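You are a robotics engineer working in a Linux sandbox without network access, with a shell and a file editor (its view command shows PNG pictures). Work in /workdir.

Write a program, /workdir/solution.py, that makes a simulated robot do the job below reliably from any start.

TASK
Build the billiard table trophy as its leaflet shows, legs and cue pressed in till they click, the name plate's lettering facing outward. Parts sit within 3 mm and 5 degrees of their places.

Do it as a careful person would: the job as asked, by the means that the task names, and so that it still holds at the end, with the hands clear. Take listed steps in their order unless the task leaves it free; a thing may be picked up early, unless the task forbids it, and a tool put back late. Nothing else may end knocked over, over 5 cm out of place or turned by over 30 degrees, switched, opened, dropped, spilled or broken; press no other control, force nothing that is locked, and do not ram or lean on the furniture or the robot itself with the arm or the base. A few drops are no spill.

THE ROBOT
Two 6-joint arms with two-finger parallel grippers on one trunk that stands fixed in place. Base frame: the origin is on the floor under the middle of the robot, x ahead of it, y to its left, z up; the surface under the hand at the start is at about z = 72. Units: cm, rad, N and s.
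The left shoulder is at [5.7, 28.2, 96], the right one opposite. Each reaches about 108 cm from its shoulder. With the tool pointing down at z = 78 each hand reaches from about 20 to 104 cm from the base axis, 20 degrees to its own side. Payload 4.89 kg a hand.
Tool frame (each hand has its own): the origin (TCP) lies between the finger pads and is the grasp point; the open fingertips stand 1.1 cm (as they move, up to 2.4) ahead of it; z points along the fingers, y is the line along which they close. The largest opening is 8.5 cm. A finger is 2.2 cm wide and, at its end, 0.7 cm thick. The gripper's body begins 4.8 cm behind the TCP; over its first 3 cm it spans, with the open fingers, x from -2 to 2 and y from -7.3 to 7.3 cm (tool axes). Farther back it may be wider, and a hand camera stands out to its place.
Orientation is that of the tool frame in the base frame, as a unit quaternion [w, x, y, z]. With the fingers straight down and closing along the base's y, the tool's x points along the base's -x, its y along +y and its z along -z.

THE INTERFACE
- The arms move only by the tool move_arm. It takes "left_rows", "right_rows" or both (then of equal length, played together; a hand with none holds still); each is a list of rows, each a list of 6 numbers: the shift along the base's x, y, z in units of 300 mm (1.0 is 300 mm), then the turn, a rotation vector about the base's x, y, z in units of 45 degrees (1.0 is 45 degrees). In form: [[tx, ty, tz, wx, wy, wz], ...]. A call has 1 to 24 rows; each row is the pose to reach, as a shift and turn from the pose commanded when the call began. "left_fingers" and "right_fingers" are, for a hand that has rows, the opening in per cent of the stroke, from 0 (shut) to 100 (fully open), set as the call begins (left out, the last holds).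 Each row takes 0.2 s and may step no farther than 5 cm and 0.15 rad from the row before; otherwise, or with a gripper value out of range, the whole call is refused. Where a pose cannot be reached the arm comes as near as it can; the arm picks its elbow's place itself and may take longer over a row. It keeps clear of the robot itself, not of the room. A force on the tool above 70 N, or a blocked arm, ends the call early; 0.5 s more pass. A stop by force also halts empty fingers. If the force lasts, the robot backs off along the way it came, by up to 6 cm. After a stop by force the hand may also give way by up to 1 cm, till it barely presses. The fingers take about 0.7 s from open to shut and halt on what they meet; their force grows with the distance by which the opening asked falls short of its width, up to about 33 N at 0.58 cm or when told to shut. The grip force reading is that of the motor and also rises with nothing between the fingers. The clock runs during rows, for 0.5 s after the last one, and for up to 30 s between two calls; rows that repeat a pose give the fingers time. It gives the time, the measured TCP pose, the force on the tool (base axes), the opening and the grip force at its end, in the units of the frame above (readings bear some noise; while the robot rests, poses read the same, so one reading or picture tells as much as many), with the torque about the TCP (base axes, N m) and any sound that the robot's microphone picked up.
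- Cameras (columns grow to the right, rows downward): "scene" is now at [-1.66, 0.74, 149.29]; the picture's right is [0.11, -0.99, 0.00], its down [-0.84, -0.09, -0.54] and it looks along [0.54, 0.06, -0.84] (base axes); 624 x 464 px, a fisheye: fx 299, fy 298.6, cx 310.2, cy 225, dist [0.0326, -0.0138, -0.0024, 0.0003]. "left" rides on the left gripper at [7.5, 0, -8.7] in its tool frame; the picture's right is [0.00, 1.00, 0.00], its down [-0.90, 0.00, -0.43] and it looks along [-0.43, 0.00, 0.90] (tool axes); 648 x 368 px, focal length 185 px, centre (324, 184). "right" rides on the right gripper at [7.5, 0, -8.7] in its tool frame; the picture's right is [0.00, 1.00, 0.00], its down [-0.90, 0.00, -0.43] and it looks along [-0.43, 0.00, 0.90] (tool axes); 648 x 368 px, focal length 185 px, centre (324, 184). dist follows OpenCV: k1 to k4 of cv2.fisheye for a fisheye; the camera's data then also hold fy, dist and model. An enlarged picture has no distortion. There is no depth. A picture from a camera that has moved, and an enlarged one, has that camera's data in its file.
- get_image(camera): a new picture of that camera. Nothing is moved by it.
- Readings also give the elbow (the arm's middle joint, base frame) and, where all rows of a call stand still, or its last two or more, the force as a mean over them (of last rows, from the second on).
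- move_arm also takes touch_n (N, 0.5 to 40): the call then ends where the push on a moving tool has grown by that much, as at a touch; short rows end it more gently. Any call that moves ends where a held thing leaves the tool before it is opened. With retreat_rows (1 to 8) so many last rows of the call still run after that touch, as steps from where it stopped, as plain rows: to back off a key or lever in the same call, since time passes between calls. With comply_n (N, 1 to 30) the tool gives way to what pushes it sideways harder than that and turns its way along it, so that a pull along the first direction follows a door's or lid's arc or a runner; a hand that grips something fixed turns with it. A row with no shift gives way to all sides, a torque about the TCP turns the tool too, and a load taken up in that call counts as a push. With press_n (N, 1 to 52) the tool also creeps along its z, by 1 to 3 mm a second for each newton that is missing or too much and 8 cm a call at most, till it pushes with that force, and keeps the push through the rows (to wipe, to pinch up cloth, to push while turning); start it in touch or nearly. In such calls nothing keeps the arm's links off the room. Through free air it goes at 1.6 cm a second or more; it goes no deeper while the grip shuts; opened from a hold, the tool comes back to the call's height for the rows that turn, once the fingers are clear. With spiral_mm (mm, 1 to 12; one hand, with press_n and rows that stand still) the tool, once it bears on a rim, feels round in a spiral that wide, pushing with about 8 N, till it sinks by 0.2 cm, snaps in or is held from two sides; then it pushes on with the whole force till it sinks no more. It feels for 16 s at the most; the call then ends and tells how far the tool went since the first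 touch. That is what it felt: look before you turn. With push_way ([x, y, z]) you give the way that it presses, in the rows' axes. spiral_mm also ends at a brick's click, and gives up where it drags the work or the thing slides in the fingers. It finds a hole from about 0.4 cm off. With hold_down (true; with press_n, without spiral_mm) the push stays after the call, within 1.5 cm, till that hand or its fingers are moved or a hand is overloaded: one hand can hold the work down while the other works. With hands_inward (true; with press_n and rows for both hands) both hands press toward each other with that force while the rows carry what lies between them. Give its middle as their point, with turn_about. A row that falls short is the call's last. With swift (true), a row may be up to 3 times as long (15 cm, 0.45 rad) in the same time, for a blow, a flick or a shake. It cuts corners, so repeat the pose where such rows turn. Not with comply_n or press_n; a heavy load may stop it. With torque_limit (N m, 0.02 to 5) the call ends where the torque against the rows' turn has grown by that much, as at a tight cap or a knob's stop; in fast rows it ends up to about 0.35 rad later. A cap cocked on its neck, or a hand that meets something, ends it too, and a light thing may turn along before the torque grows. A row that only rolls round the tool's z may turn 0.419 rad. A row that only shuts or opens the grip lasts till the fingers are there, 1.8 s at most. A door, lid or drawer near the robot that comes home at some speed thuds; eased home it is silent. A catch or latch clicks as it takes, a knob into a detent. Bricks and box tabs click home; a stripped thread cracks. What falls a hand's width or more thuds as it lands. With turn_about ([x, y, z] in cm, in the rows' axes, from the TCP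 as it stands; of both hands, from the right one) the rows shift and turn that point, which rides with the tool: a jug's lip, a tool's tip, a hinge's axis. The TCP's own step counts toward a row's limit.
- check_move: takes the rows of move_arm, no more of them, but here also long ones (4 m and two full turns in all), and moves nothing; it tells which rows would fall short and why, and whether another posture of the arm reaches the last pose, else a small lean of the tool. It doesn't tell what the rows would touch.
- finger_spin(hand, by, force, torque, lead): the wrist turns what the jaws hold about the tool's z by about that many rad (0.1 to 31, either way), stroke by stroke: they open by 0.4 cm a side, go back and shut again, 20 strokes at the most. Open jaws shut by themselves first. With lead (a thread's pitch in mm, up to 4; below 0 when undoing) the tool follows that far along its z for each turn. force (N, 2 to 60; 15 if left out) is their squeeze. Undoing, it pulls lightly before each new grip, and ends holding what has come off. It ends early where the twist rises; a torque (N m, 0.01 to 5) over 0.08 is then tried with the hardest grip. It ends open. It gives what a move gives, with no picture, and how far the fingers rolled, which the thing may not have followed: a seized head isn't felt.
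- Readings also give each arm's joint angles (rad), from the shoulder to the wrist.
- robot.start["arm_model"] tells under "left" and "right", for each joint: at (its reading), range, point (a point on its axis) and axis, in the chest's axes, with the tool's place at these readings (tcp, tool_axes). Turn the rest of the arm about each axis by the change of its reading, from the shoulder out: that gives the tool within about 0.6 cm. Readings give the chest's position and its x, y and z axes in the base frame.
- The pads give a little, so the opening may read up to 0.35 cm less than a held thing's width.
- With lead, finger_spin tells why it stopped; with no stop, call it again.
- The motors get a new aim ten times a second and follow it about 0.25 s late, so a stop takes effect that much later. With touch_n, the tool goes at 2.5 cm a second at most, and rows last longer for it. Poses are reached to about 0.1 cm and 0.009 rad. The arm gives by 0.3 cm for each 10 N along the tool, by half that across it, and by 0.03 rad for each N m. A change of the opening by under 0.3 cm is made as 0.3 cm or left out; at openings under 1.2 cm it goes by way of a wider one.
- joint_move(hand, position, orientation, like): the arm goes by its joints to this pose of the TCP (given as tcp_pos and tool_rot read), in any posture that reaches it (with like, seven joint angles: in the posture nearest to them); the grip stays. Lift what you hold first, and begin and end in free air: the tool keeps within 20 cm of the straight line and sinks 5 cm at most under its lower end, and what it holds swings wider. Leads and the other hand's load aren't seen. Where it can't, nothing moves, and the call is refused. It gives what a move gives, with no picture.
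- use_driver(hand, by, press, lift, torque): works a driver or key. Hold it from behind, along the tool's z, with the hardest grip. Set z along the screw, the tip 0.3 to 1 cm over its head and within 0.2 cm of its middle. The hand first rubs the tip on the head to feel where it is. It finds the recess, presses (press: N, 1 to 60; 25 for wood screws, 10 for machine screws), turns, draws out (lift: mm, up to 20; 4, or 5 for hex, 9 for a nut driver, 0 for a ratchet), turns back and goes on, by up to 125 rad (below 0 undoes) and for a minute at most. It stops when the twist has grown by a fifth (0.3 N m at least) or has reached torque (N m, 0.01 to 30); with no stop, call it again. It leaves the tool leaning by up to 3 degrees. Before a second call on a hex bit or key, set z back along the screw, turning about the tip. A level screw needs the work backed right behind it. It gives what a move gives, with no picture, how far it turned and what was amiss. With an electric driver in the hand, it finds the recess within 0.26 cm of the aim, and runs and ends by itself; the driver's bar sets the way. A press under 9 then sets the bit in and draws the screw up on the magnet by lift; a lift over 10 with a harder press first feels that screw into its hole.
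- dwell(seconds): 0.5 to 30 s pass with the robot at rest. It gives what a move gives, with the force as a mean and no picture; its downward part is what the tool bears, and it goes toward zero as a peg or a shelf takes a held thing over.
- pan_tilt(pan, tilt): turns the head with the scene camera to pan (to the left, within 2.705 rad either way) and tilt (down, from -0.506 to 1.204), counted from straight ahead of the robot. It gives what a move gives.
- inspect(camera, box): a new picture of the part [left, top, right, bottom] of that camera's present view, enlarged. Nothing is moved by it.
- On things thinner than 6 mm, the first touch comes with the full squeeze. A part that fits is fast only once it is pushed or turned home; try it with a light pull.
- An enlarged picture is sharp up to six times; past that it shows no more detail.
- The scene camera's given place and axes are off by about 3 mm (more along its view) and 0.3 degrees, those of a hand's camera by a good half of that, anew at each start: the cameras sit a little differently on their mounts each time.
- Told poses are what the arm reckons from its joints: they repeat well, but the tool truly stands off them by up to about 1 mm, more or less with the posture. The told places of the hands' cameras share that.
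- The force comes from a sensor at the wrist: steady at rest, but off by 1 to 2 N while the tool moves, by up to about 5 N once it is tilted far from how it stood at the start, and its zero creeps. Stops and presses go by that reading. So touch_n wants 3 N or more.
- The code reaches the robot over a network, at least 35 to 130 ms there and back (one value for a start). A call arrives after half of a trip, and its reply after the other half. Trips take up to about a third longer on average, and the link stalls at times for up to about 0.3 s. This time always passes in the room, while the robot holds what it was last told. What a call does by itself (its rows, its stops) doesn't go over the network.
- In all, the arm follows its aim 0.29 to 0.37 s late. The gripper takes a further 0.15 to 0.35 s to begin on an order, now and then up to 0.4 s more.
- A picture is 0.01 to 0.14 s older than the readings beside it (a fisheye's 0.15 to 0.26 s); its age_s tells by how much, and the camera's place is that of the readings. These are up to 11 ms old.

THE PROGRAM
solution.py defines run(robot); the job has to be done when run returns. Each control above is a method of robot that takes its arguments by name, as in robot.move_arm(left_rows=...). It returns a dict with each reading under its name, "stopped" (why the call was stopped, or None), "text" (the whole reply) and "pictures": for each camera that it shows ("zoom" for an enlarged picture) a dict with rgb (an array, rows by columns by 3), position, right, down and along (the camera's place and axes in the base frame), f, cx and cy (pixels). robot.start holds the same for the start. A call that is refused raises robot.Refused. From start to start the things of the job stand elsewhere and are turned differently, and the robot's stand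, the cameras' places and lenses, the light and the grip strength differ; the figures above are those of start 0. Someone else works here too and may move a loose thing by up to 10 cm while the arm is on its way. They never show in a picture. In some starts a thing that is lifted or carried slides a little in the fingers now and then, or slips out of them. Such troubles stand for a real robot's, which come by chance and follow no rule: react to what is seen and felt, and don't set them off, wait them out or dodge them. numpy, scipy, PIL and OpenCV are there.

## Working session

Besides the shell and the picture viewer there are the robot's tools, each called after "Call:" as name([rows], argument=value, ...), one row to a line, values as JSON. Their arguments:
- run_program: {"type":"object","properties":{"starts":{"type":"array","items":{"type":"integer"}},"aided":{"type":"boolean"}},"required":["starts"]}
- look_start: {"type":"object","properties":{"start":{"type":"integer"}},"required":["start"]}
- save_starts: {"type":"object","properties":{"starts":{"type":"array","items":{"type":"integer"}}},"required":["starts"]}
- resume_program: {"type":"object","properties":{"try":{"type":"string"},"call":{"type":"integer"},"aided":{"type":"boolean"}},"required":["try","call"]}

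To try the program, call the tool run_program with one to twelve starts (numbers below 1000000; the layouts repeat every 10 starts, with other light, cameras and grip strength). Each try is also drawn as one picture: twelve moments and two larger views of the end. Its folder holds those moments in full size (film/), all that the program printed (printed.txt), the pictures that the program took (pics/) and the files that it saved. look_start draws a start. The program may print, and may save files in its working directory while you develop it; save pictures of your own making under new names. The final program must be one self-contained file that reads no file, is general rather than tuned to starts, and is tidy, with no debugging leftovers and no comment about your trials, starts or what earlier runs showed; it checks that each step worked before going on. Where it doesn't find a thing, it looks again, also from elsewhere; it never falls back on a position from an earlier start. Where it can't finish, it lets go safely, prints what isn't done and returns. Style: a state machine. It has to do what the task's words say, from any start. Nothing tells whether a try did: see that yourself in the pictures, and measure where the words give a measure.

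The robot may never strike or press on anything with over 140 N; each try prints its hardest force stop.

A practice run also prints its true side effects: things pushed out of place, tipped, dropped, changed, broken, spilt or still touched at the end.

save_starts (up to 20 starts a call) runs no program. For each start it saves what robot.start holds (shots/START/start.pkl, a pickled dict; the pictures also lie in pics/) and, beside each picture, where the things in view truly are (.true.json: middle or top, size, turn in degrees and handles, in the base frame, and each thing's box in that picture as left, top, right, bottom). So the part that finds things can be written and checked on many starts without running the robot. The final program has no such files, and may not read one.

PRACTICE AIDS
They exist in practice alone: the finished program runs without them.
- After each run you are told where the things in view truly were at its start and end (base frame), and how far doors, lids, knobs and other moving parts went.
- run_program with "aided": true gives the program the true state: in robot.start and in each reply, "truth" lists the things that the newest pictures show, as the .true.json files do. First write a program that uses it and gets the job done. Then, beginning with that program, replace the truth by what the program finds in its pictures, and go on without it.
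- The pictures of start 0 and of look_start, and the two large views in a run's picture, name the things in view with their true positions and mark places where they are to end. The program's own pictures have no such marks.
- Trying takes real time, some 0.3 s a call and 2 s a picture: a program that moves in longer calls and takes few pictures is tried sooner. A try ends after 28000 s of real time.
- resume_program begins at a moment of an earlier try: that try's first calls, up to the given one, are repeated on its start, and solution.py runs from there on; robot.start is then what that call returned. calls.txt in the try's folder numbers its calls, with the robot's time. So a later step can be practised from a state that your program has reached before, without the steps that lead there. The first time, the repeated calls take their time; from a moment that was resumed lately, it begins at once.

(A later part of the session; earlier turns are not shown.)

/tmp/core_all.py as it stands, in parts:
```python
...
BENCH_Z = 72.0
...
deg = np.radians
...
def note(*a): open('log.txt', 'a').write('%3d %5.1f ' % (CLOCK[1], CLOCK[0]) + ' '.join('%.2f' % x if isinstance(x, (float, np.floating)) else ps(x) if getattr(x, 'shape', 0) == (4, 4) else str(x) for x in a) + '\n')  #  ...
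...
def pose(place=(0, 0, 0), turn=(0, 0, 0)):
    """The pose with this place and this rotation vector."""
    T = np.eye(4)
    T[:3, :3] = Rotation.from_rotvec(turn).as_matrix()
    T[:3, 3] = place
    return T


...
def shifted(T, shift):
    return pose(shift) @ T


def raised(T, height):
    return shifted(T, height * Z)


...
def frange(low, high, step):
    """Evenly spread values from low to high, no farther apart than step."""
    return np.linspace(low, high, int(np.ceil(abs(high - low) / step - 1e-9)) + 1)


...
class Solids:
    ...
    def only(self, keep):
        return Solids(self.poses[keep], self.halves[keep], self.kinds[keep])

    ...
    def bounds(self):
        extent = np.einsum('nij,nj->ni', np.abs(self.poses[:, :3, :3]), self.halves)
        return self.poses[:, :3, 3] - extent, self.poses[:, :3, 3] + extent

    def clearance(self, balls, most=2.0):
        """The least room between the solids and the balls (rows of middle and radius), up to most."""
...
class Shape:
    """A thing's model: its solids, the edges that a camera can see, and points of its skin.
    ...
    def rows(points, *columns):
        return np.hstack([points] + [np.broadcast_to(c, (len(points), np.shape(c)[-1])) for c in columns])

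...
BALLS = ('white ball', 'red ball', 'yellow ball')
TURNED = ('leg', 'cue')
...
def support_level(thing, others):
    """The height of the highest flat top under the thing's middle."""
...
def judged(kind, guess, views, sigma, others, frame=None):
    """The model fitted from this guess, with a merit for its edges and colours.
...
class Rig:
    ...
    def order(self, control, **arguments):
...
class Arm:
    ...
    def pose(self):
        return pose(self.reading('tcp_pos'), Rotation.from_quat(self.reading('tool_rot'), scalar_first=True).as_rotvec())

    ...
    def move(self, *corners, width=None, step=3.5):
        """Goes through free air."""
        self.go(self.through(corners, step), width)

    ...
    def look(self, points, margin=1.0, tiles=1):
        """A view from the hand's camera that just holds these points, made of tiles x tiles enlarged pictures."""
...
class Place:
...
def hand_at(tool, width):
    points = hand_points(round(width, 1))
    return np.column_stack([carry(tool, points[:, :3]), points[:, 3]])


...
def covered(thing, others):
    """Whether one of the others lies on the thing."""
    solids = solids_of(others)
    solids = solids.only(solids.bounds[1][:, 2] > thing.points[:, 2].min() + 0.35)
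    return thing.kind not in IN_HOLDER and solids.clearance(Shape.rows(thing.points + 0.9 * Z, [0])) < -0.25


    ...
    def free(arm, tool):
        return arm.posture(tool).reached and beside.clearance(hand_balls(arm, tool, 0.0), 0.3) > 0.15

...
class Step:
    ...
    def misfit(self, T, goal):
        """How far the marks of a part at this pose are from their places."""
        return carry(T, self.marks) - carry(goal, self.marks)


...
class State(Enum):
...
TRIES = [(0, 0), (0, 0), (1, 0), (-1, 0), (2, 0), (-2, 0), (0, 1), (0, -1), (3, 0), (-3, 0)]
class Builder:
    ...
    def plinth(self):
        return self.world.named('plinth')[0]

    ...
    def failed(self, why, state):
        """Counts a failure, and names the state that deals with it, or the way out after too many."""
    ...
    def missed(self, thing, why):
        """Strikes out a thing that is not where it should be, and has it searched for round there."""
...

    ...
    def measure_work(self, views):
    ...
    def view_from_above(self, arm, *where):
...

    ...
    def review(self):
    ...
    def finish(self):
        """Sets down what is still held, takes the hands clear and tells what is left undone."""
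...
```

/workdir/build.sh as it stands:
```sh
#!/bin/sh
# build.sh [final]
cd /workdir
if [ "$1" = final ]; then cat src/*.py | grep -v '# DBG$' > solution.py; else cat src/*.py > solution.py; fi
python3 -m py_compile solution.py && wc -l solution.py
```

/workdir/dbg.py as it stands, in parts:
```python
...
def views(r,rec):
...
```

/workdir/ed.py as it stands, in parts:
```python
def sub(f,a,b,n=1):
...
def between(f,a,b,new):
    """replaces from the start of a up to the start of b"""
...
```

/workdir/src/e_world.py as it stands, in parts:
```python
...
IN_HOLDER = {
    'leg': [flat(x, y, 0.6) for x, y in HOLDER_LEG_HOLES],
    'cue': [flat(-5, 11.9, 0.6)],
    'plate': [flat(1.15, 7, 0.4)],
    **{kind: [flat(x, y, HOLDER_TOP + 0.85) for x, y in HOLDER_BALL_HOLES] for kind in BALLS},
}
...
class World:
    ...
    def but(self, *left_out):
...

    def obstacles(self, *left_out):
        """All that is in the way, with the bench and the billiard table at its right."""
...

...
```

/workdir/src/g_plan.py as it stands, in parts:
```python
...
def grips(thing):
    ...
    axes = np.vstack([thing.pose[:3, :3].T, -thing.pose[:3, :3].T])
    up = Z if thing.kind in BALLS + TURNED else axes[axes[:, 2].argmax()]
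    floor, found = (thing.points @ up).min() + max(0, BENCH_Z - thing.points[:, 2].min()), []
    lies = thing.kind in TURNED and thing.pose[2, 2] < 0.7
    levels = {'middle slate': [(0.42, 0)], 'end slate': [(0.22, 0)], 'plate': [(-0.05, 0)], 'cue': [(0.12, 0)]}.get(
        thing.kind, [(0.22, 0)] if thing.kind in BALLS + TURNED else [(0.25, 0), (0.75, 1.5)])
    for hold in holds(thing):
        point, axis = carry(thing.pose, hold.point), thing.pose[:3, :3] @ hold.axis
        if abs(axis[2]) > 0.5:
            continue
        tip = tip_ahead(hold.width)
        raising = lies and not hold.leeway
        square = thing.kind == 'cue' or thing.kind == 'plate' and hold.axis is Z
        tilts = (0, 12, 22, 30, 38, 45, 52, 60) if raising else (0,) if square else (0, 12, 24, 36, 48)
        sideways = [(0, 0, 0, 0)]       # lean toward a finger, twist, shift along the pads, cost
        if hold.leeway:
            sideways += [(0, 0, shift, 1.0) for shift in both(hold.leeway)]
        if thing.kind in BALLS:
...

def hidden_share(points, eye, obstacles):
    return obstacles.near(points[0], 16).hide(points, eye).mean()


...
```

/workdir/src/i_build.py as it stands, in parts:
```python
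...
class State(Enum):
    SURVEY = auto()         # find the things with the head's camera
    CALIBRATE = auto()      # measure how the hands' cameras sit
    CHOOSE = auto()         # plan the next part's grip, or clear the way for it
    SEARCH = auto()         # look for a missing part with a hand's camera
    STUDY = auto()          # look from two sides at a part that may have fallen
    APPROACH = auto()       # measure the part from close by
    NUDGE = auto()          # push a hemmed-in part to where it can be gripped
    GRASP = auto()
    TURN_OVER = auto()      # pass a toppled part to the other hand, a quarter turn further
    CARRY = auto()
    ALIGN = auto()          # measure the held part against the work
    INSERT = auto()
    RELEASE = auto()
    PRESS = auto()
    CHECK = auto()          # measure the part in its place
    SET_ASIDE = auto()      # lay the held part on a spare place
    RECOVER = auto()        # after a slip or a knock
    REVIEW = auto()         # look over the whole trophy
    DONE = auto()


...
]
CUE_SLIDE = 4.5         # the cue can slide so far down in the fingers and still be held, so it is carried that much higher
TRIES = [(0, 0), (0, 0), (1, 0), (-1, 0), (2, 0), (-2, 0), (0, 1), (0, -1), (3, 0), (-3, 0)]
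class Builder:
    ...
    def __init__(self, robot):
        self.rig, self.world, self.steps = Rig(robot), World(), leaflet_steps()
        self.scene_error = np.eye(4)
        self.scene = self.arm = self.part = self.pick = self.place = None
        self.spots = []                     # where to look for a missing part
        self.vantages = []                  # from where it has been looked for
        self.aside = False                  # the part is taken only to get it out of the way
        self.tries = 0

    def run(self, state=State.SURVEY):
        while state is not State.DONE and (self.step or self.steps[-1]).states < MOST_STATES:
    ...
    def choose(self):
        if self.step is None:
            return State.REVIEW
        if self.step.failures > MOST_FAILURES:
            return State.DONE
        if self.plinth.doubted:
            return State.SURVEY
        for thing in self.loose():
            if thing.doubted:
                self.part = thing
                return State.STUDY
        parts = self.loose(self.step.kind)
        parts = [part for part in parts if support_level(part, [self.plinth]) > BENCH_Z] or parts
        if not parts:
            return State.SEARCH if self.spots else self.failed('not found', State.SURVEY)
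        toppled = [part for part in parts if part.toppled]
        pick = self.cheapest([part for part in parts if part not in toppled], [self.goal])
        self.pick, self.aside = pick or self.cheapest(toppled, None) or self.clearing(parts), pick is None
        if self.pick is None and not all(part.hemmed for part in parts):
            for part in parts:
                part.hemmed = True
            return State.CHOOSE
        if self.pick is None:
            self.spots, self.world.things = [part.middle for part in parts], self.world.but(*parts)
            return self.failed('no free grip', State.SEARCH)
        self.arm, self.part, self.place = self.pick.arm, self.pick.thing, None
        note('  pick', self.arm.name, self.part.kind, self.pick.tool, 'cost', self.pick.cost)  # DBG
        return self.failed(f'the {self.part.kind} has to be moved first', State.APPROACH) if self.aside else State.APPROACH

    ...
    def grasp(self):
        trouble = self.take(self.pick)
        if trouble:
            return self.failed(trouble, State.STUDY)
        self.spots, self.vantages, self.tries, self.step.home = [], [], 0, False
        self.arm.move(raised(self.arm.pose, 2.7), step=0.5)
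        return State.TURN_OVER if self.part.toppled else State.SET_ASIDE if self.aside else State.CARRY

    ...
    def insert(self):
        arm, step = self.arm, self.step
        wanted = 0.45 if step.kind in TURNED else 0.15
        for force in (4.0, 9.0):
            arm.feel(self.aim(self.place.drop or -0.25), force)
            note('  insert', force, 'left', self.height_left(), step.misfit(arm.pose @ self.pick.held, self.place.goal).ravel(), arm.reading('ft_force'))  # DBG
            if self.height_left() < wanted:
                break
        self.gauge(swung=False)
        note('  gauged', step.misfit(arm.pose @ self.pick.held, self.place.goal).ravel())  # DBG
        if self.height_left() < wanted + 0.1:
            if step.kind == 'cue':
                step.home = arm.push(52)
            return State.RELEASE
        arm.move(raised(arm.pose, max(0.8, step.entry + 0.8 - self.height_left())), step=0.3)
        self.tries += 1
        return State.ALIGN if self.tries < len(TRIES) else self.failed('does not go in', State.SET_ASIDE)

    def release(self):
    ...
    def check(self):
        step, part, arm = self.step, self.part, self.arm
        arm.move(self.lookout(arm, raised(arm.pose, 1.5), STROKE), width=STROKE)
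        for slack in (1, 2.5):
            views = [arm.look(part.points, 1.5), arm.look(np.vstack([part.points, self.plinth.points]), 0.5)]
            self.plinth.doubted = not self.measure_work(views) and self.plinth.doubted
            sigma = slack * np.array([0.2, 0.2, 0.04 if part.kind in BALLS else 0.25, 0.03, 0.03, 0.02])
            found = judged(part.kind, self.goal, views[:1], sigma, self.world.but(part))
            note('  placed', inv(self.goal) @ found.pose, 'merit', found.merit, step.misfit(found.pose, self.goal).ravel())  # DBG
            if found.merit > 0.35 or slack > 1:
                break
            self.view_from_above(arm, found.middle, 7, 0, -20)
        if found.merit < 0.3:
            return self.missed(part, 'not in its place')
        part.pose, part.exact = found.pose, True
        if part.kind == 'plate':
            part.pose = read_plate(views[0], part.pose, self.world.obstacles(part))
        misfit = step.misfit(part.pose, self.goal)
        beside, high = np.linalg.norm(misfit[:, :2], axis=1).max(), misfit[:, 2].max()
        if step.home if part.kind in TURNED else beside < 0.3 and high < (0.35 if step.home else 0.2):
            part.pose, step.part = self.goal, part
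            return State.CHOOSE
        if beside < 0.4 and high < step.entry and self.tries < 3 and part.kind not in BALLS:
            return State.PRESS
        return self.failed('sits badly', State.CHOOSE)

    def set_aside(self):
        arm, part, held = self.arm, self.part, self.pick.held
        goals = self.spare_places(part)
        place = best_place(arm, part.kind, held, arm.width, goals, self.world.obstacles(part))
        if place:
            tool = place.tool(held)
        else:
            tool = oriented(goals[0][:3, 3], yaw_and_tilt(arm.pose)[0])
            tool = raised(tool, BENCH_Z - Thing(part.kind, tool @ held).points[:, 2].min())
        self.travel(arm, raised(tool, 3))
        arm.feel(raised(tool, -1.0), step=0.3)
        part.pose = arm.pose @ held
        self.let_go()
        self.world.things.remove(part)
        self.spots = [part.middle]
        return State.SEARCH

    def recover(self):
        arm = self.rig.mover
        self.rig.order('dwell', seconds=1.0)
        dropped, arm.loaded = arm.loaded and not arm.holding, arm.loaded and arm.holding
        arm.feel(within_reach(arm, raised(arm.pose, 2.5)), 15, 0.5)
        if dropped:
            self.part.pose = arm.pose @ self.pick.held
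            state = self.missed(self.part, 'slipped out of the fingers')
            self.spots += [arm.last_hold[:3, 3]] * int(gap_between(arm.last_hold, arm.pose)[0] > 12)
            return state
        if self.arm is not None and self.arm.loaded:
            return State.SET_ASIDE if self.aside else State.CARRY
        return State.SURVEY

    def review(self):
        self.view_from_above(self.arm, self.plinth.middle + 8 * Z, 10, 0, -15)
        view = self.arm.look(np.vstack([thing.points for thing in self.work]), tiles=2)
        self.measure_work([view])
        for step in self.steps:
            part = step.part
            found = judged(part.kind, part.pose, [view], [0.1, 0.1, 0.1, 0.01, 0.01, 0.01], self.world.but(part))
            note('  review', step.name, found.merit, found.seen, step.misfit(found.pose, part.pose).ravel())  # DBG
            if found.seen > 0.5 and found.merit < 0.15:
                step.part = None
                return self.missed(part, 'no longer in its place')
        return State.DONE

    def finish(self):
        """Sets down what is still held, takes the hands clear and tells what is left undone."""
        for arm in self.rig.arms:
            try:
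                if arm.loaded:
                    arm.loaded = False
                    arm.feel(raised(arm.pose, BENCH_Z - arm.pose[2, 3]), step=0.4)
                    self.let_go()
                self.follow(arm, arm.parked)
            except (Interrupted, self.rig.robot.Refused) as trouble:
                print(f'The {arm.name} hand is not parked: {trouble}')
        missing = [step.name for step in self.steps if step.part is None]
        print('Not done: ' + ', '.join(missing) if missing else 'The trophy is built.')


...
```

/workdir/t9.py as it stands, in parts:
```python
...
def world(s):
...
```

```bash
cd /workdir; cat > e24.py <<'EOF'
from ed import *
sub('g',"        if abs(axis[2]) > 0.5:\n","        if abs(axis[2]) > 0.68 or abs(axis @ up) > 0.9:\n")
sub('g',"def hidden_share(",'''def way_out(pick, obstacles):
    """The first shift of a gripped part: a little way up or, from under something, aslant till it is free."""
    def room(shift):
        return min(beside.clearance(Shape.rows(points + share * shift, [0]), 0) for share in frange(0.1, 1, 0.1))

    beside = obstacles.only(obstacles.bounds[1][:, 2] > pick.thing.points[:, 2].min() + 0.35)
    points = np.vstack([pick.thing.points, hand_at(pick.tool, pick.width)[:, :3]])
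    if pick.thing.kind in IN_HOLDER and not pick.thing.toppled and pick.thing.pose[2, 2] > 0.95 or room(5 * Z) > -0.3:
        return 2.7 * Z
    shifts = [pose(turn=yaw * Z)[:3, :3] @ pose(turn=slant * Y)[:3, :3] @ (5 * Z)
              for slant, yaw in product(deg([0, 15, 30, 45, 60, 75]), np.arange(16) * np.pi / 8)]
    return max(shifts, key=lambda shift: room(shift) + 0.03 * shift[2])


def hidden_share(''')
sub('i',"        self.arm.move(raised(self.arm.pose, 2.7), step=0.5)\n","""        self.shaken |= support_level(self.part, [self.plinth]) > BENCH_Z
        note('  way out', way_out(self.pick, self.world.obstacles(self.part)))  # DBG
        self.arm.move(shifted(self.arm.pose, way_out(self.pick, self.world.obstacles(self.part))), step=0.5)
""")
sub('i',"        self.tries = 0\n\n    def run","        self.shaken = False                 # the work may have been disturbed since it was last looked over\n        self.tries = 0\n\n    def run")
sub('i',"    REVIEW = auto()         # look over the whole trophy","    REVIEW = auto()         # look over all that has been built")
sub('i',"        toppled = [part for part in parts if part.toppled]\n","""        if self.shaken and any(step.part for step in self.steps if step.kind not in TURNED):
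            return State.REVIEW
        toppled = [part for part in parts if part.toppled]
""")
sub('i',"""        self.tries += 1
        return State.ALIGN if""","""        self.tries += 1
        self.shaken |= self.tries == len(TRIES)
        return State.ALIGN if""")
sub('i',"""        arm = self.rig.mover
        self.rig.order('dwell'""","""        arm, self.shaken = self.rig.mover, True
        self.rig.order('dwell'""")
sub('i',"""            found = judged(part.kind, self.goal, views[:1], sigma, self.world.but(part))
""","""            fits = [judged(part.kind, guess, views[:1], sigma, self.world.but(part)) for guess in [self.goal] + [part.pose] * part.exact]
            found = max(fits, key=lambda fit: fit.merit)
""")
sub('i',"""        if beside < 0.4 and high < step.entry and self.tries < 3 and part.kind not in BALLS:
            return State.PRESS
""","""        if beside < 0.4 and high < step.entry + 0.3 and self.tries < 3 and part.kind not in BALLS:
            return State.PRESS
        lifted = [part]
        for later in self.steps[self.steps.index(step):]:
            if later.part and any(covered(thing, [later.part]) for thing in lifted):
                lifted.append(later.part)
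                later.part = None
        self.shaken = True
""")
between('i',"    def review(self):","    def finish(self):",'''    def review(self):
        self.view_from_above(self.arm, self.plinth.middle + 8 * Z, 10, 0, -15)
        view = self.arm.look(np.vstack([thing.points for thing in self.work]), tiles=2)
        self.measure_work([view])
        for step in filter(lambda step: step.part, self.steps):
            part, others = step.part, self.world.but(step.part)
            there, moved = (judged(part.kind, part.pose, [view], sigma, others) for sigma in REVIEW_SLACKS)
            displaced = moved.merit > max(0.4, 1.25 * there.merit) and np.abs(step.misfit(moved.pose, part.pose)).max() > 0.3
            note('  review', step.name, there.merit, there.seen, step.misfit(there.pose, part.pose).ravel(), moved.merit, step.misfit(moved.pose, part.pose).ravel())  # DBG
            if displaced and part.kind not in TURNED:
                self.view_from_above(self.arm, part.middle, 7, 0, -20)
                self.part, self.tries, part.pose, step.part, step.home = part, 0, moved.pose, None, False
                return self.failed('has been displaced', State.CHECK)
            if there.seen > 0.5 and there.merit < 0.15:
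                step.part = None
                return self.missed(part, 'no longer in its place')
        self.shaken = False
        return State.CHOOSE if self.step else State.DONE

''')
sub('i',"CUE_SLIDE = ","REVIEW_SLACKS = [0.1, 0.1, 0.1, 0.01, 0.01, 0.01], [0.3, 0.3, 0.6, 0.06, 0.06, 0.04]\nCUE_SLIDE = ")
EOF
python3 e24.py; ./build.sh; ls runs/035_start65/state*; grep -n -E "==|!!|way|pick" runs/035_start65/log.txt | sed -n '/^.*:84[0-9] /,$p' | head -70 | cut -c1-150
```

```text
2610 solution.py
runs/035_start65/state1038.pkl
runs/035_start65/state1049.pkl
runs/035_start65/state1053.pkl
runs/035_start65/state1109.pkl
runs/035_start65/state1120.pkl
runs/035_start65/state1124.pkl
runs/035_start65/state1181.pkl
runs/035_start65/state1192.pkl
runs/035_start65/state1196.pkl
runs/035_start65/state130.pkl
runs/035_start65/state168.pkl
runs/035_start65/state210.pkl
runs/035_start65/state239.pkl
runs/035_start65/state265.pkl
runs/035_start65/state29.pkl
runs/035_start65/state292.pkl
runs/035_start65/state322.pkl
runs/035_start65/state337.pkl
runs/035_start65/state351.pkl
runs/035_start65/state361.pkl
runs/035_start65/state377.pkl
runs/035_start65/state394.pkl
runs/035_start65/state409.pkl
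runs/035_start65/state425.pkl
runs/035_start65/state436.pkl
runs/035_start65/state450.pkl
runs/035_start65/state464.pkl
runs/035_start65/state478.pkl
runs/035_start65/state492.pkl
runs/035_start65/state506.pkl
runs/035_start65/state520.pkl
runs/035_start65/state534.pkl
runs/035_start65/state550.pkl
runs/035_start65/state561.pkl
runs/035_start65/state571.pkl
runs/035_start65/state581.pkl
runs/035_start65/state591.pkl
runs/035_start65/state601.pkl
runs/035_start65/state615.pkl
runs/035_start65/state625.pkl
runs/035_start65/state640.pkl
runs/035_start65/state654.pkl
runs/035_start65/state668.pkl
runs/035_start65/state684.pkl
runs/035_start65/state700.pkl
runs/035_start65/state71.pkl
runs/035_start65/state717.pkl
runs/035_start65/state732.pkl
runs/035_start65/state747.pkl
runs/035_start65/state763.pkl
runs/035_start65/state777.pkl
runs/035_start65/state788.pkl
runs/035_start65/state798.pkl
runs/035_start65/state813.pkl
runs/035_start65/state828.pkl
runs/035_start65/state843.pkl
runs/035_start65/state847.pkl
runs/035_start65/state86.pkl
runs/035_start65/state869.pkl
runs/035_start65/state876.pkl
runs/035_start65/state90.pkl
runs/035_start65/state953.pkl
runs/035_start65/state964.pkl
runs/035_start65/state968.pkl
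589:843 1121.6 == CHOOSE right slate
590:843 1121.6 == STUDY 
594:847 1133.4 == CHOOSE right slate
595:847 1133.4   pick left end slate (92.35 0.67 82.92 | 180.0 -20.0 -29.8) cost -1.79
596:847 1133.4 !! the end slate has to be moved first
597:847 1133.4 == APPROACH 
600:850 1140.2   pick (92.36 0.63 82.90 | 180.0 -20.0 -29.8) cost -1.89 open 0.00 [-4.6   2.64  0.  ]
601:850 1140.2 == NUDGE 
603:859 1164.3 == SEARCH 
607:869 1168.5 == CHOOSE right slate
608:869 1168.5 == STUDY 
612:876 1190.5 == CHOOSE right slate
613:876 1190.5   pick left end slate (81.68 5.93 80.74 | -174.1 39.2 -167.1) cost 2.87
614:876 1190.5 == APPROACH 
617:881 1203.7   pick (81.74 5.87 80.70 | -174.1 39.1 -167.2) cost 3.17 open 6.86 None
618:881 1203.7 == GRASP 
621:890 1216.5 == CARRY 
624:893 1222.8 == ALIGN 
637:905 1231.4 == INSERT 
645:910 1236.3 == ALIGN 
648:912 1236.3 !! it has slid in the fingers
649:912 1236.3 == CARRY 
652:914 1238.0 == ALIGN 
657:918 1241.2 == INSERT 
665:923 1246.8 == ALIGN 
668:925 1246.8 !! it has slid in the fingers
669:925 1246.8 == CARRY 
672:928 1249.4 == ALIGN 
677:932 1252.5 == INSERT 
686:937 1258.3 == ALIGN 
690:939 1258.3 !! not to be made out over the work
691:939 1258.3 == SET_ASIDE 
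693:943 1270.5 == SEARCH 
696:953 1272.9 == CHOOSE right slate
697:953 1272.9 == SURVEY 
700:964 1282.3 == CHOOSE right slate
701:964 1282.3 == STUDY 
705:968 1303.0 == CHOOSE right slate
706:968 1303.0   pick left end slate (56.84 5.09 74.14 | -180.0 -0.0 134.9) cost 0.53
707:968 1303.0 == APPROACH 
710:971 1309.5   pick (56.87 5.08 74.17 | -179.9 -0.3 135.0) cost 0.53 open 6.86 None
711:971 1309.5 == GRASP 
714:980 1322.2 == CARRY 
717:982 1326.9 == ALIGN 
722:986 1330.0 == INSERT 
730:991 1334.9 == ALIGN 
735:995 1337.6 == INSERT 
743:1000 1342.7 == ALIGN 
746:1002 1342.7 !! it has slid in the fingers
747:1002 1342.7 == CARRY 
750:1004 1344.5 == ALIGN 
755:1008 1347.5 == INSERT 
764:1013 1352.9 == ALIGN 
769:1017 1355.5 == INSERT 
778:1022 1360.6 == ALIGN 
782:1024 1360.6 !! not to be made out over the work
783:1024 1360.6 == SET_ASIDE 
785:1028 1372.4 == SEARCH 
788:1038 1374.7 == CHOOSE right slate
789:1038 1374.7 == SURVEY 
792:1049 1384.0 == CHOOSE right slate
793:1049 1384.0 == STUDY 
797:1053 1403.9 == CHOOSE right slate
798:1053 1403.9   pick left end slate (56.76 5.14 74.14 | 180.0 0.0 134.8) cost 0.53
799:1053 1403.9 == APPROACH 
802:1056 1409.0   pick (56.80 5.08 74.17 | -180.0 -0.3 134.8) cost 0.53 open 6.86 None
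803:1056 1409.0 == GRASP 
806:1064 1420.7 == CARRY 
809:1066 1425.3 == ALIGN 
814:1070 1428.5 == INSERT 
```

```bash
cd /workdir; cat > e25.py <<'EOF'
from ed import *
sub('i',"        self.shaken |= self.tries == len(TRIES)\n","")
sub('i',"""        self.spots = [part.middle]
        return State.SEARCH

    def recover""","""        self.spots, self.shaken = [part.middle], True
        return State.SEARCH

    def recover""")
EOF
python3 e25.py; ./build.sh; echo "035_start65 292 2" > resume.txt
```

```text
2609 solution.py
```

Call:
resume_program(try="035_start65", call=292)

```text
start 65: the program ran to its end; ended at 608 s after 118 calls; force stops 0; side effects: none; picture: runs/036_start65/film.png
truly, at the start (base frame, cm): marble trophy plinth middle [79.1, 10.9, 73.3], turned -86.0 degrees; pinned trophy beam middle [66.1, -12.0, 73.9], turned 11.0 degrees; end slate middle [95.8, 18.8, 72.4], turned -85.0 degrees; short cushion rail middle [69.2, -20.1, 72.7], turned -91.0 degrees; long cushion rail middle [80.4, -16.9, 72.7], turned -91.0 degrees; pinned trophy beam middle [53.9, -2.2, 73.9], turned 28.0 degrees; end slate middle [95.0, 0.5, 72.4], turned -90.0 degrees; short cushion rail middle [95.9, -10.0, 72.7], turned 66.0 degrees; long cushion rail middle [86.7, -15.2, 72.7], turned -91.0 degrees; middle slate middle [95.4, 8.2, 72.4], turned -88.0 degrees; white trophy ball middle [103.4, 37.0, 73.1], turned -10.0 degrees; red trophy ball middle [60.1, 20.0, 73.1], turned -30.0 degrees; yellow trophy ball middle [83.1, 26.9, 74.9], turned -17.0 degrees; brass name plate middle [91.4, 32.8, 74.3], turned -85.0 degrees; turned trophy leg middle [73.3, 35.6, 75.7], turned -85.0 degrees; turned trophy leg middle [62.0, 12.3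, 73.1], turned 94.0 degrees
truly, at the end (base frame, cm): marble trophy plinth middle [79.1, 10.9, 73.3], turned -86.0 degrees; pinned trophy beam middle [76.2, 10.8, 80.5], turned -86.0 degrees; end slate middle [80.1, 17.0, 80.6], turned 93.0 degrees; short cushion rail middle [69.2, -20.1, 72.7], turned -91.0 degrees; long cushion rail middle [80.4, -16.9, 72.7], turned -91.0 degrees; pinned trophy beam middle [84.9, 11.3, 80.5], turned 93.0 degrees; end slate middle [80.9, 5.0, 80.6], turned -87.0 degrees; short cushion rail middle [95.9, -10.0, 72.7], turned 66.0 degrees; long cushion rail middle [86.7, -15.2, 72.7], turned -91.0 degrees; middle slate middle [80.6, 11.1, 80.6], turned 93.0 degrees; white trophy ball middle [103.4, 37.0, 73.1], turned -10.0 degrees; red trophy ball middle [60.1, 20.0, 73.1], turned -30.0 degrees; yellow trophy ball middle [83.1, 26.9, 74.9], turned -17.0 degrees; brass name plate middle [91.4, 32.8, 74.3], turned -85.0 degrees; turned trophy leg middle [75.7, 17.3, 76.5], turned -176.0 degrees; turned trophy leg middle [85.3, 4.7, 76.5], turned 165.0 degrees
right slate: it moved in the fingers
right slate: slipped out of the fingers
Not done: left rail, right rail, rear rail, front rail, white ball, red ball, yellow ball, cue, name plate
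```

```bash
cd /workdir; cut -c1-220 runs/036_start65/log.txt
```

```text
293 432.5 == CHOOSE right slate
293 432.5   pick right end slate (94.38 0.48 74.43 | 180.0 23.9 -175.2) cost 5.72
293 432.5 == APPROACH 
298 445.2   turned 0.69
298 445.2   near end slate (94.95 0.61 71.99 | -0.3 0.1 -90.0) merit 0.96 moved [ 0.08  0.09 -0.02] free 0.96 [-0. -0. -0.]
298 445.2   pick (94.44 0.56 74.45 | 179.9 23.7 -175.1) cost 5.31 open 7.11 None
298 445.2 == GRASP 
305 455.3   there 0.95 0.90 [ 0.01 -0.02 -0.02]
306 457.2   down (0.10 -0.04 -0.02 | -0.2 0.0 -0.1) width 6.07 5.96 31.50 [-0.7, -0.2, 1.0]
306 457.2   way out [0.  0.  2.7]
307 459.3 == CARRY 
308 459.3   held 0 [0.9 0.9 0.9] (-0.07 0.03 0.06 | 1.6 -0.3 3.2)
308 459.3   place (80.23 4.88 82.63 | 180.0 23.9 -173.0) drop 0 cost 0.25
309 462.5     STOP stopped in row 13 (right hand): the held thing left the tool; the commanded pose is now the measured one [0.0, -0.4, 0.3] [0.05, -0.02, 0.02]
309 462.5 !! it moved in the fingers
309 462.5 == RECOVER 
311 465.6 !! slipped out of the fingers
311 465.6 == SEARCH 
311 465.6   vantage [81.    4.99 72.  ] left (79.92 6.67 86.00 | 180.0 0.0 -57.0)
323 477.1   found end slate (94.04 1.95 75.88 | -62.8 -12.5 -43.3) 0.41
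323 477.1 == CHOOSE right slate
323 477.1 == STUDY 
327 491.6   studied 0.09 0.25
327 491.6   rested (94.40 1.15 74.17 | -13.1 -3.3 53.0) 0.11
327 491.6   study end slate (93.73 1.59 75.38 | -80.5 -0.9 52.3) 0.25 moved [-0.9  -0.41 -0.63] 1.66
327 491.6 == SEARCH 
327 491.6   vantage [94.28  2.27 72.  ] left (88.10 7.02 86.00 | -180.0 0.0 -126.3)
337 495.8   found end slate (96.63 -0.55 71.91 | -0.2 0.1 -127.5) 0.81
337 495.8 == CHOOSE right slate
337 495.8 == STUDY 
342 508.3   studied 0.81 0.81
342 508.3   rested (96.60 -0.53 71.98 | -0.2 0.0 -127.5) 0.80
342 508.3   study end slate (96.60 -0.53 71.98 | -0.2 0.0 -127.5) 0.80 moved [-0.03  0.02  0.07] 0.00
342 508.3 == CHOOSE right slate
342 508.3 == REVIEW 
348 516.0   work q 0.85 moved (-0.02 -0.02 0.00 | -0.0 0.1 0.0)
348 516.0   review rear left leg 0.00 0.00 [0. 0. 0.] 0.00 [0. 0. 0.]
348 516.0   review rear right leg 0.55 0.35 [ 0.02 -0.02 -0.04] 0.53 [ 0.09 -0.07 -0.16]
348 516.0   review front left leg 0.44 0.38 [-0.03 -0.03 -0.08] 0.44 [ 0.01  0.03 -0.85]
348 516.0   review front right leg 0.33 0.25 [-0.01 -0.01  0.01] 0.33 [-0.   -0.02 -0.05]
348 516.0   review rear beam 0.74 0.68 [ 0.03  0.04  0.05 -0.02  0.04 -0.02] 0.66 [ 0.35 -0.08 -0.38  0.17 -0.09 -0.24]
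348 516.0   review front beam 0.85 0.79 [ 0.03  0.02 -0.04  0.01  0.02 -0.06] 0.85 [ 0.03  0.02 -0.05  0.02  0.02 -0.07]
348 516.0   review left slate 0.96 0.87 [-0.03 -0.   -0.02 -0.03  0.    0.08] 0.96 [-0.03 -0.   -0.02 -0.03  0.    0.09]
348 516.0 == CHOOSE right slate
348 516.0   pick left end slate (95.00 0.69 74.45 | -180.0 -23.8 -37.5) cost 5.01
348 516.0 == APPROACH 
352 523.6   turned 0.75
352 523.6   near end slate (96.59 -0.51 71.95 | -0.1 0.0 -127.5) merit 0.82 moved [-0.01  0.02 -0.03] free 0.82 [-0.  0.  0.]
352 523.6   pick (94.99 0.72 74.43 | -179.9 -23.9 -37.6) cost 4.98 open 6.86 None
352 523.6 == GRASP 
359 532.6   there 0.80 1.00 [ 0.01 -0.01 -0.05]
360 534.5   down (-0.00 -0.02 0.06 | -0.1 0.2 -0.0) width 6.01 5.96 31.40 [0.1, -0.4, 0.0]
360 534.5   way out [0.  0.  2.7]
361 536.6 == CARRY 
362 536.6   held 0 [0.81 0.81 0.81] (-0.02 -0.06 0.01 | 0.4 0.2 0.2)
362 536.6   place (78.93 4.82 82.60 | 179.5 -23.9 3.7) drop 0 cost 1.09
365 550.9 == ALIGN 
366 550.9   held 0 [0.79 0.79 0.79] (0.00 0.08 0.05 | 0.1 -0.2 0.1)
367 550.9   work q 0.90 moved (-0.00 -0.02 0.00 | 0.2 -0.1 -0.1)
372 557.0   aligned [0.07 0.03 2.69 0.06 0.07 2.73]
372 557.0 == INSERT 
373 560.9     touch  [0.1, -1.5, 1.2] [0.27, 0.02, 0.13]
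373 560.9   insert 4.00 left -0.01 [-0.02  0.01 -0.01 -0.01 -0.04 -0.01] [0.1, -1.5, 1.2]
374 560.9   held 0 [0.77 0.77 0.77] (-0.02 0.01 0.02 | -0.2 0.1 -0.1)
375 560.9   work q 0.86 moved (-0.00 -0.01 -0.03 | -0.1 0.1 0.0)
375 560.9   gauged [-0.03  0.   -0.   -0.03 -0.05  0.02]
375 560.9 == RELEASE 
377 564.8 == CHECK 
380 565.9   work q 0.89 moved (0.01 0.05 0.04 | 0.1 -0.0 0.1)
380 565.9   placed (-0.02 -0.04 -0.07 | 0.0 0.7 -0.5) merit 0.79 [-0.07  0.05 -0.1  -0.06 -0.03 -0.09]
380 565.9 == CHOOSE middle slate
380 565.9   pick left middle slate (95.16 8.20 74.59 | -179.8 -11.9 2.2) cost 4.87
380 565.9 == APPROACH 
383 568.8   turned 1.00
383 568.8   near middle slate (95.48 8.17 71.98 | 0.0 0.2 -87.9) merit 0.98 moved [ 0.03 -0.05  0.1 ] free 0.98 [0.   0.   0.01]
383 568.8   pick (95.21 8.15 74.58 | -179.8 -12.0 2.1) cost 5.27 open 6.66 None
383 568.8 == GRASP 
389 576.8   there 0.99 0.88 [-0.02 -0.01 -0.05]
390 578.9   down (0.01 -0.03 -0.03 | 0.2 0.1 0.1) width 5.81 5.76 31.80 [0.3, -1.1, 3.3]
390 578.9   way out [0.  0.  2.7]
391 580.9 == CARRY 
392 580.9   held 0 [0.98 0.98 0.98] (-0.06 -0.02 0.04 | -0.1 -0.0 -0.1)
392 580.9   place (80.74 11.03 82.85 | -179.8 -11.8 -176.6) drop 0.40 cost 3.32
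394 590.0 == ALIGN 
395 590.0   held 0 [0.57 0.58 0.58] (0.01 0.02 -0.07 | -0.2 -0.3 -0.1)
396 590.0   work q 0.87 moved (-0.02 -0.03 -0.02 | -0.1 -0.0 -0.2)
399 594.1   aligned [0.01 0.01 1.41 0.01 0.   1.43]
399 594.1 == INSERT 
400 595.9     touch  [-0.9, 0.2, -1.5] [-0.03, 0.01, 0.02]
400 595.9   insert 4.00 left 0.40 [-0.03  0.01  0.78 -0.03  0.01  0.8 ] [-0.9, 0.2, -1.5]
401 597.0   insert 9.00 left 0.09 [0.03 0.05 0.49 0.03 0.05 0.44] [-1.6, 0.7, -0.3]
402 597.0   held 0 [0.8  0.79 0.79] (-0.05 -0.06 0.04 | -0.5 0.4 -0.1)
403 597.0   work q 0.86 moved (0.05 -0.00 -0.01 | -0.4 -0.0 0.1)
403 597.0   gauged [0.01 0.04 0.46 0.01 0.05 0.41]
403 597.0 == RELEASE 
405 601.0 == CHECK 
408 602.0   work q 0.89 moved (-0.01 -0.01 -0.05 | -0.0 0.0 -0.0)
408 602.0   placed (-0.02 0.03 0.05 | 0.0 0.2 -0.1) merit 0.90 [0.03 0.03 0.05 0.03 0.01 0.06]
408 602.0 == CHOOSE left rail
```

```bash
cd /workdir; echo "035_start65 322 2" > resume.txt
```

```text
(no output)
```

Call:
resume_program(try="035_start65", call=322)

```text
start 65: the program ran to its end; ended at 1473 s after 981 calls; force stops 0; side effects: tr end on the floor; picture: runs/037_start65/film.png
truly, at the start (base frame, cm): marble trophy plinth middle [79.1, 10.9, 73.3], turned -86.0 degrees; pinned trophy beam middle [66.1, -12.0, 73.9], turned 11.0 degrees; end slate middle [95.8, 18.8, 72.4], turned -85.0 degrees; short cushion rail middle [69.2, -20.1, 72.7], turned -91.0 degrees; long cushion rail middle [80.4, -16.9, 72.7], turned -91.0 degrees; pinned trophy beam middle [53.9, -2.2, 73.9], turned 28.0 degrees; end slate middle [95.0, 0.5, 72.4], turned -90.0 degrees; short cushion rail middle [95.9, -10.0, 72.7], turned 66.0 degrees; long cushion rail middle [86.7, -15.2, 72.7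], turned -91.0 degrees; middle slate middle [95.4, 8.2, 72.4], turned -88.0 degrees; white trophy ball middle [103.4, 37.0, 73.1], turned -10.0 degrees; red trophy ball middle [60.1, 20.0, 73.1], turned -30.0 degrees; yellow trophy ball middle [83.1, 26.9, 74.9], turned -17.0 degrees; brass name plate middle [91.4, 32.8, 74.3], turned -85.0 degrees; turned trophy leg middle [73.3, 35.6, 75.7], turned -85.0 degrees; turned trophy leg middle [62.0, 12.3, 73.1], turned 94.0 degrees
truly, at the end (base frame, cm): marble trophy plinth middle [79.1, 10.9, 73.3], turned -86.0 degrees; pinned trophy beam middle [76.1, 10.8, 80.5], turned -86.0 degrees; end slate middle [80.1, 17.0, 80.6], turned 94.0 degrees; short cushion rail middle [69.2, -20.1, 72.7], turned -91.0 degrees; long cushion rail middle [80.4, -16.9, 72.7], turned -91.0 degrees; pinned trophy beam middle [84.9, 11.3, 80.5], turned 93.0 degrees; end slate middle [38.4, -58.4, 0.4], turned -150.0 degrees; short cushion rail middle [95.9, -10.0, 72.7], turned 66.0 degrees; long cushion rail middle [86.7, -15.2, 72.7], turned -91.0 degrees; middle slate middle [95.4, 8.2, 72.4], turned -88.0 degrees; white trophy ball middle [103.4, 37.0, 73.1], turned -10.0 degrees; red trophy ball middle [60.1, 20.0, 73.1], turned -30.0 degrees; yellow trophy ball middle [83.1, 26.9, 74.9], turned -17.0 degrees; brass name plate middle [91.4, 32.8, 74.3], turned -85.0 degrees; turned trophy leg middle [75.7, 17.3, 76.5], turned -176.0 degrees; turned trophy leg middle [85.3, 4.7, 76.5], turned 165.0 degrees
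right slate: not where it was
right slate: no free grip
right slate: not found
right slate: not found
right slate: not found
Not done: right slate, middle slate, left rail, right rail, rear rail, front rail, white ball, red ball, yellow ball, cue, name plate
```

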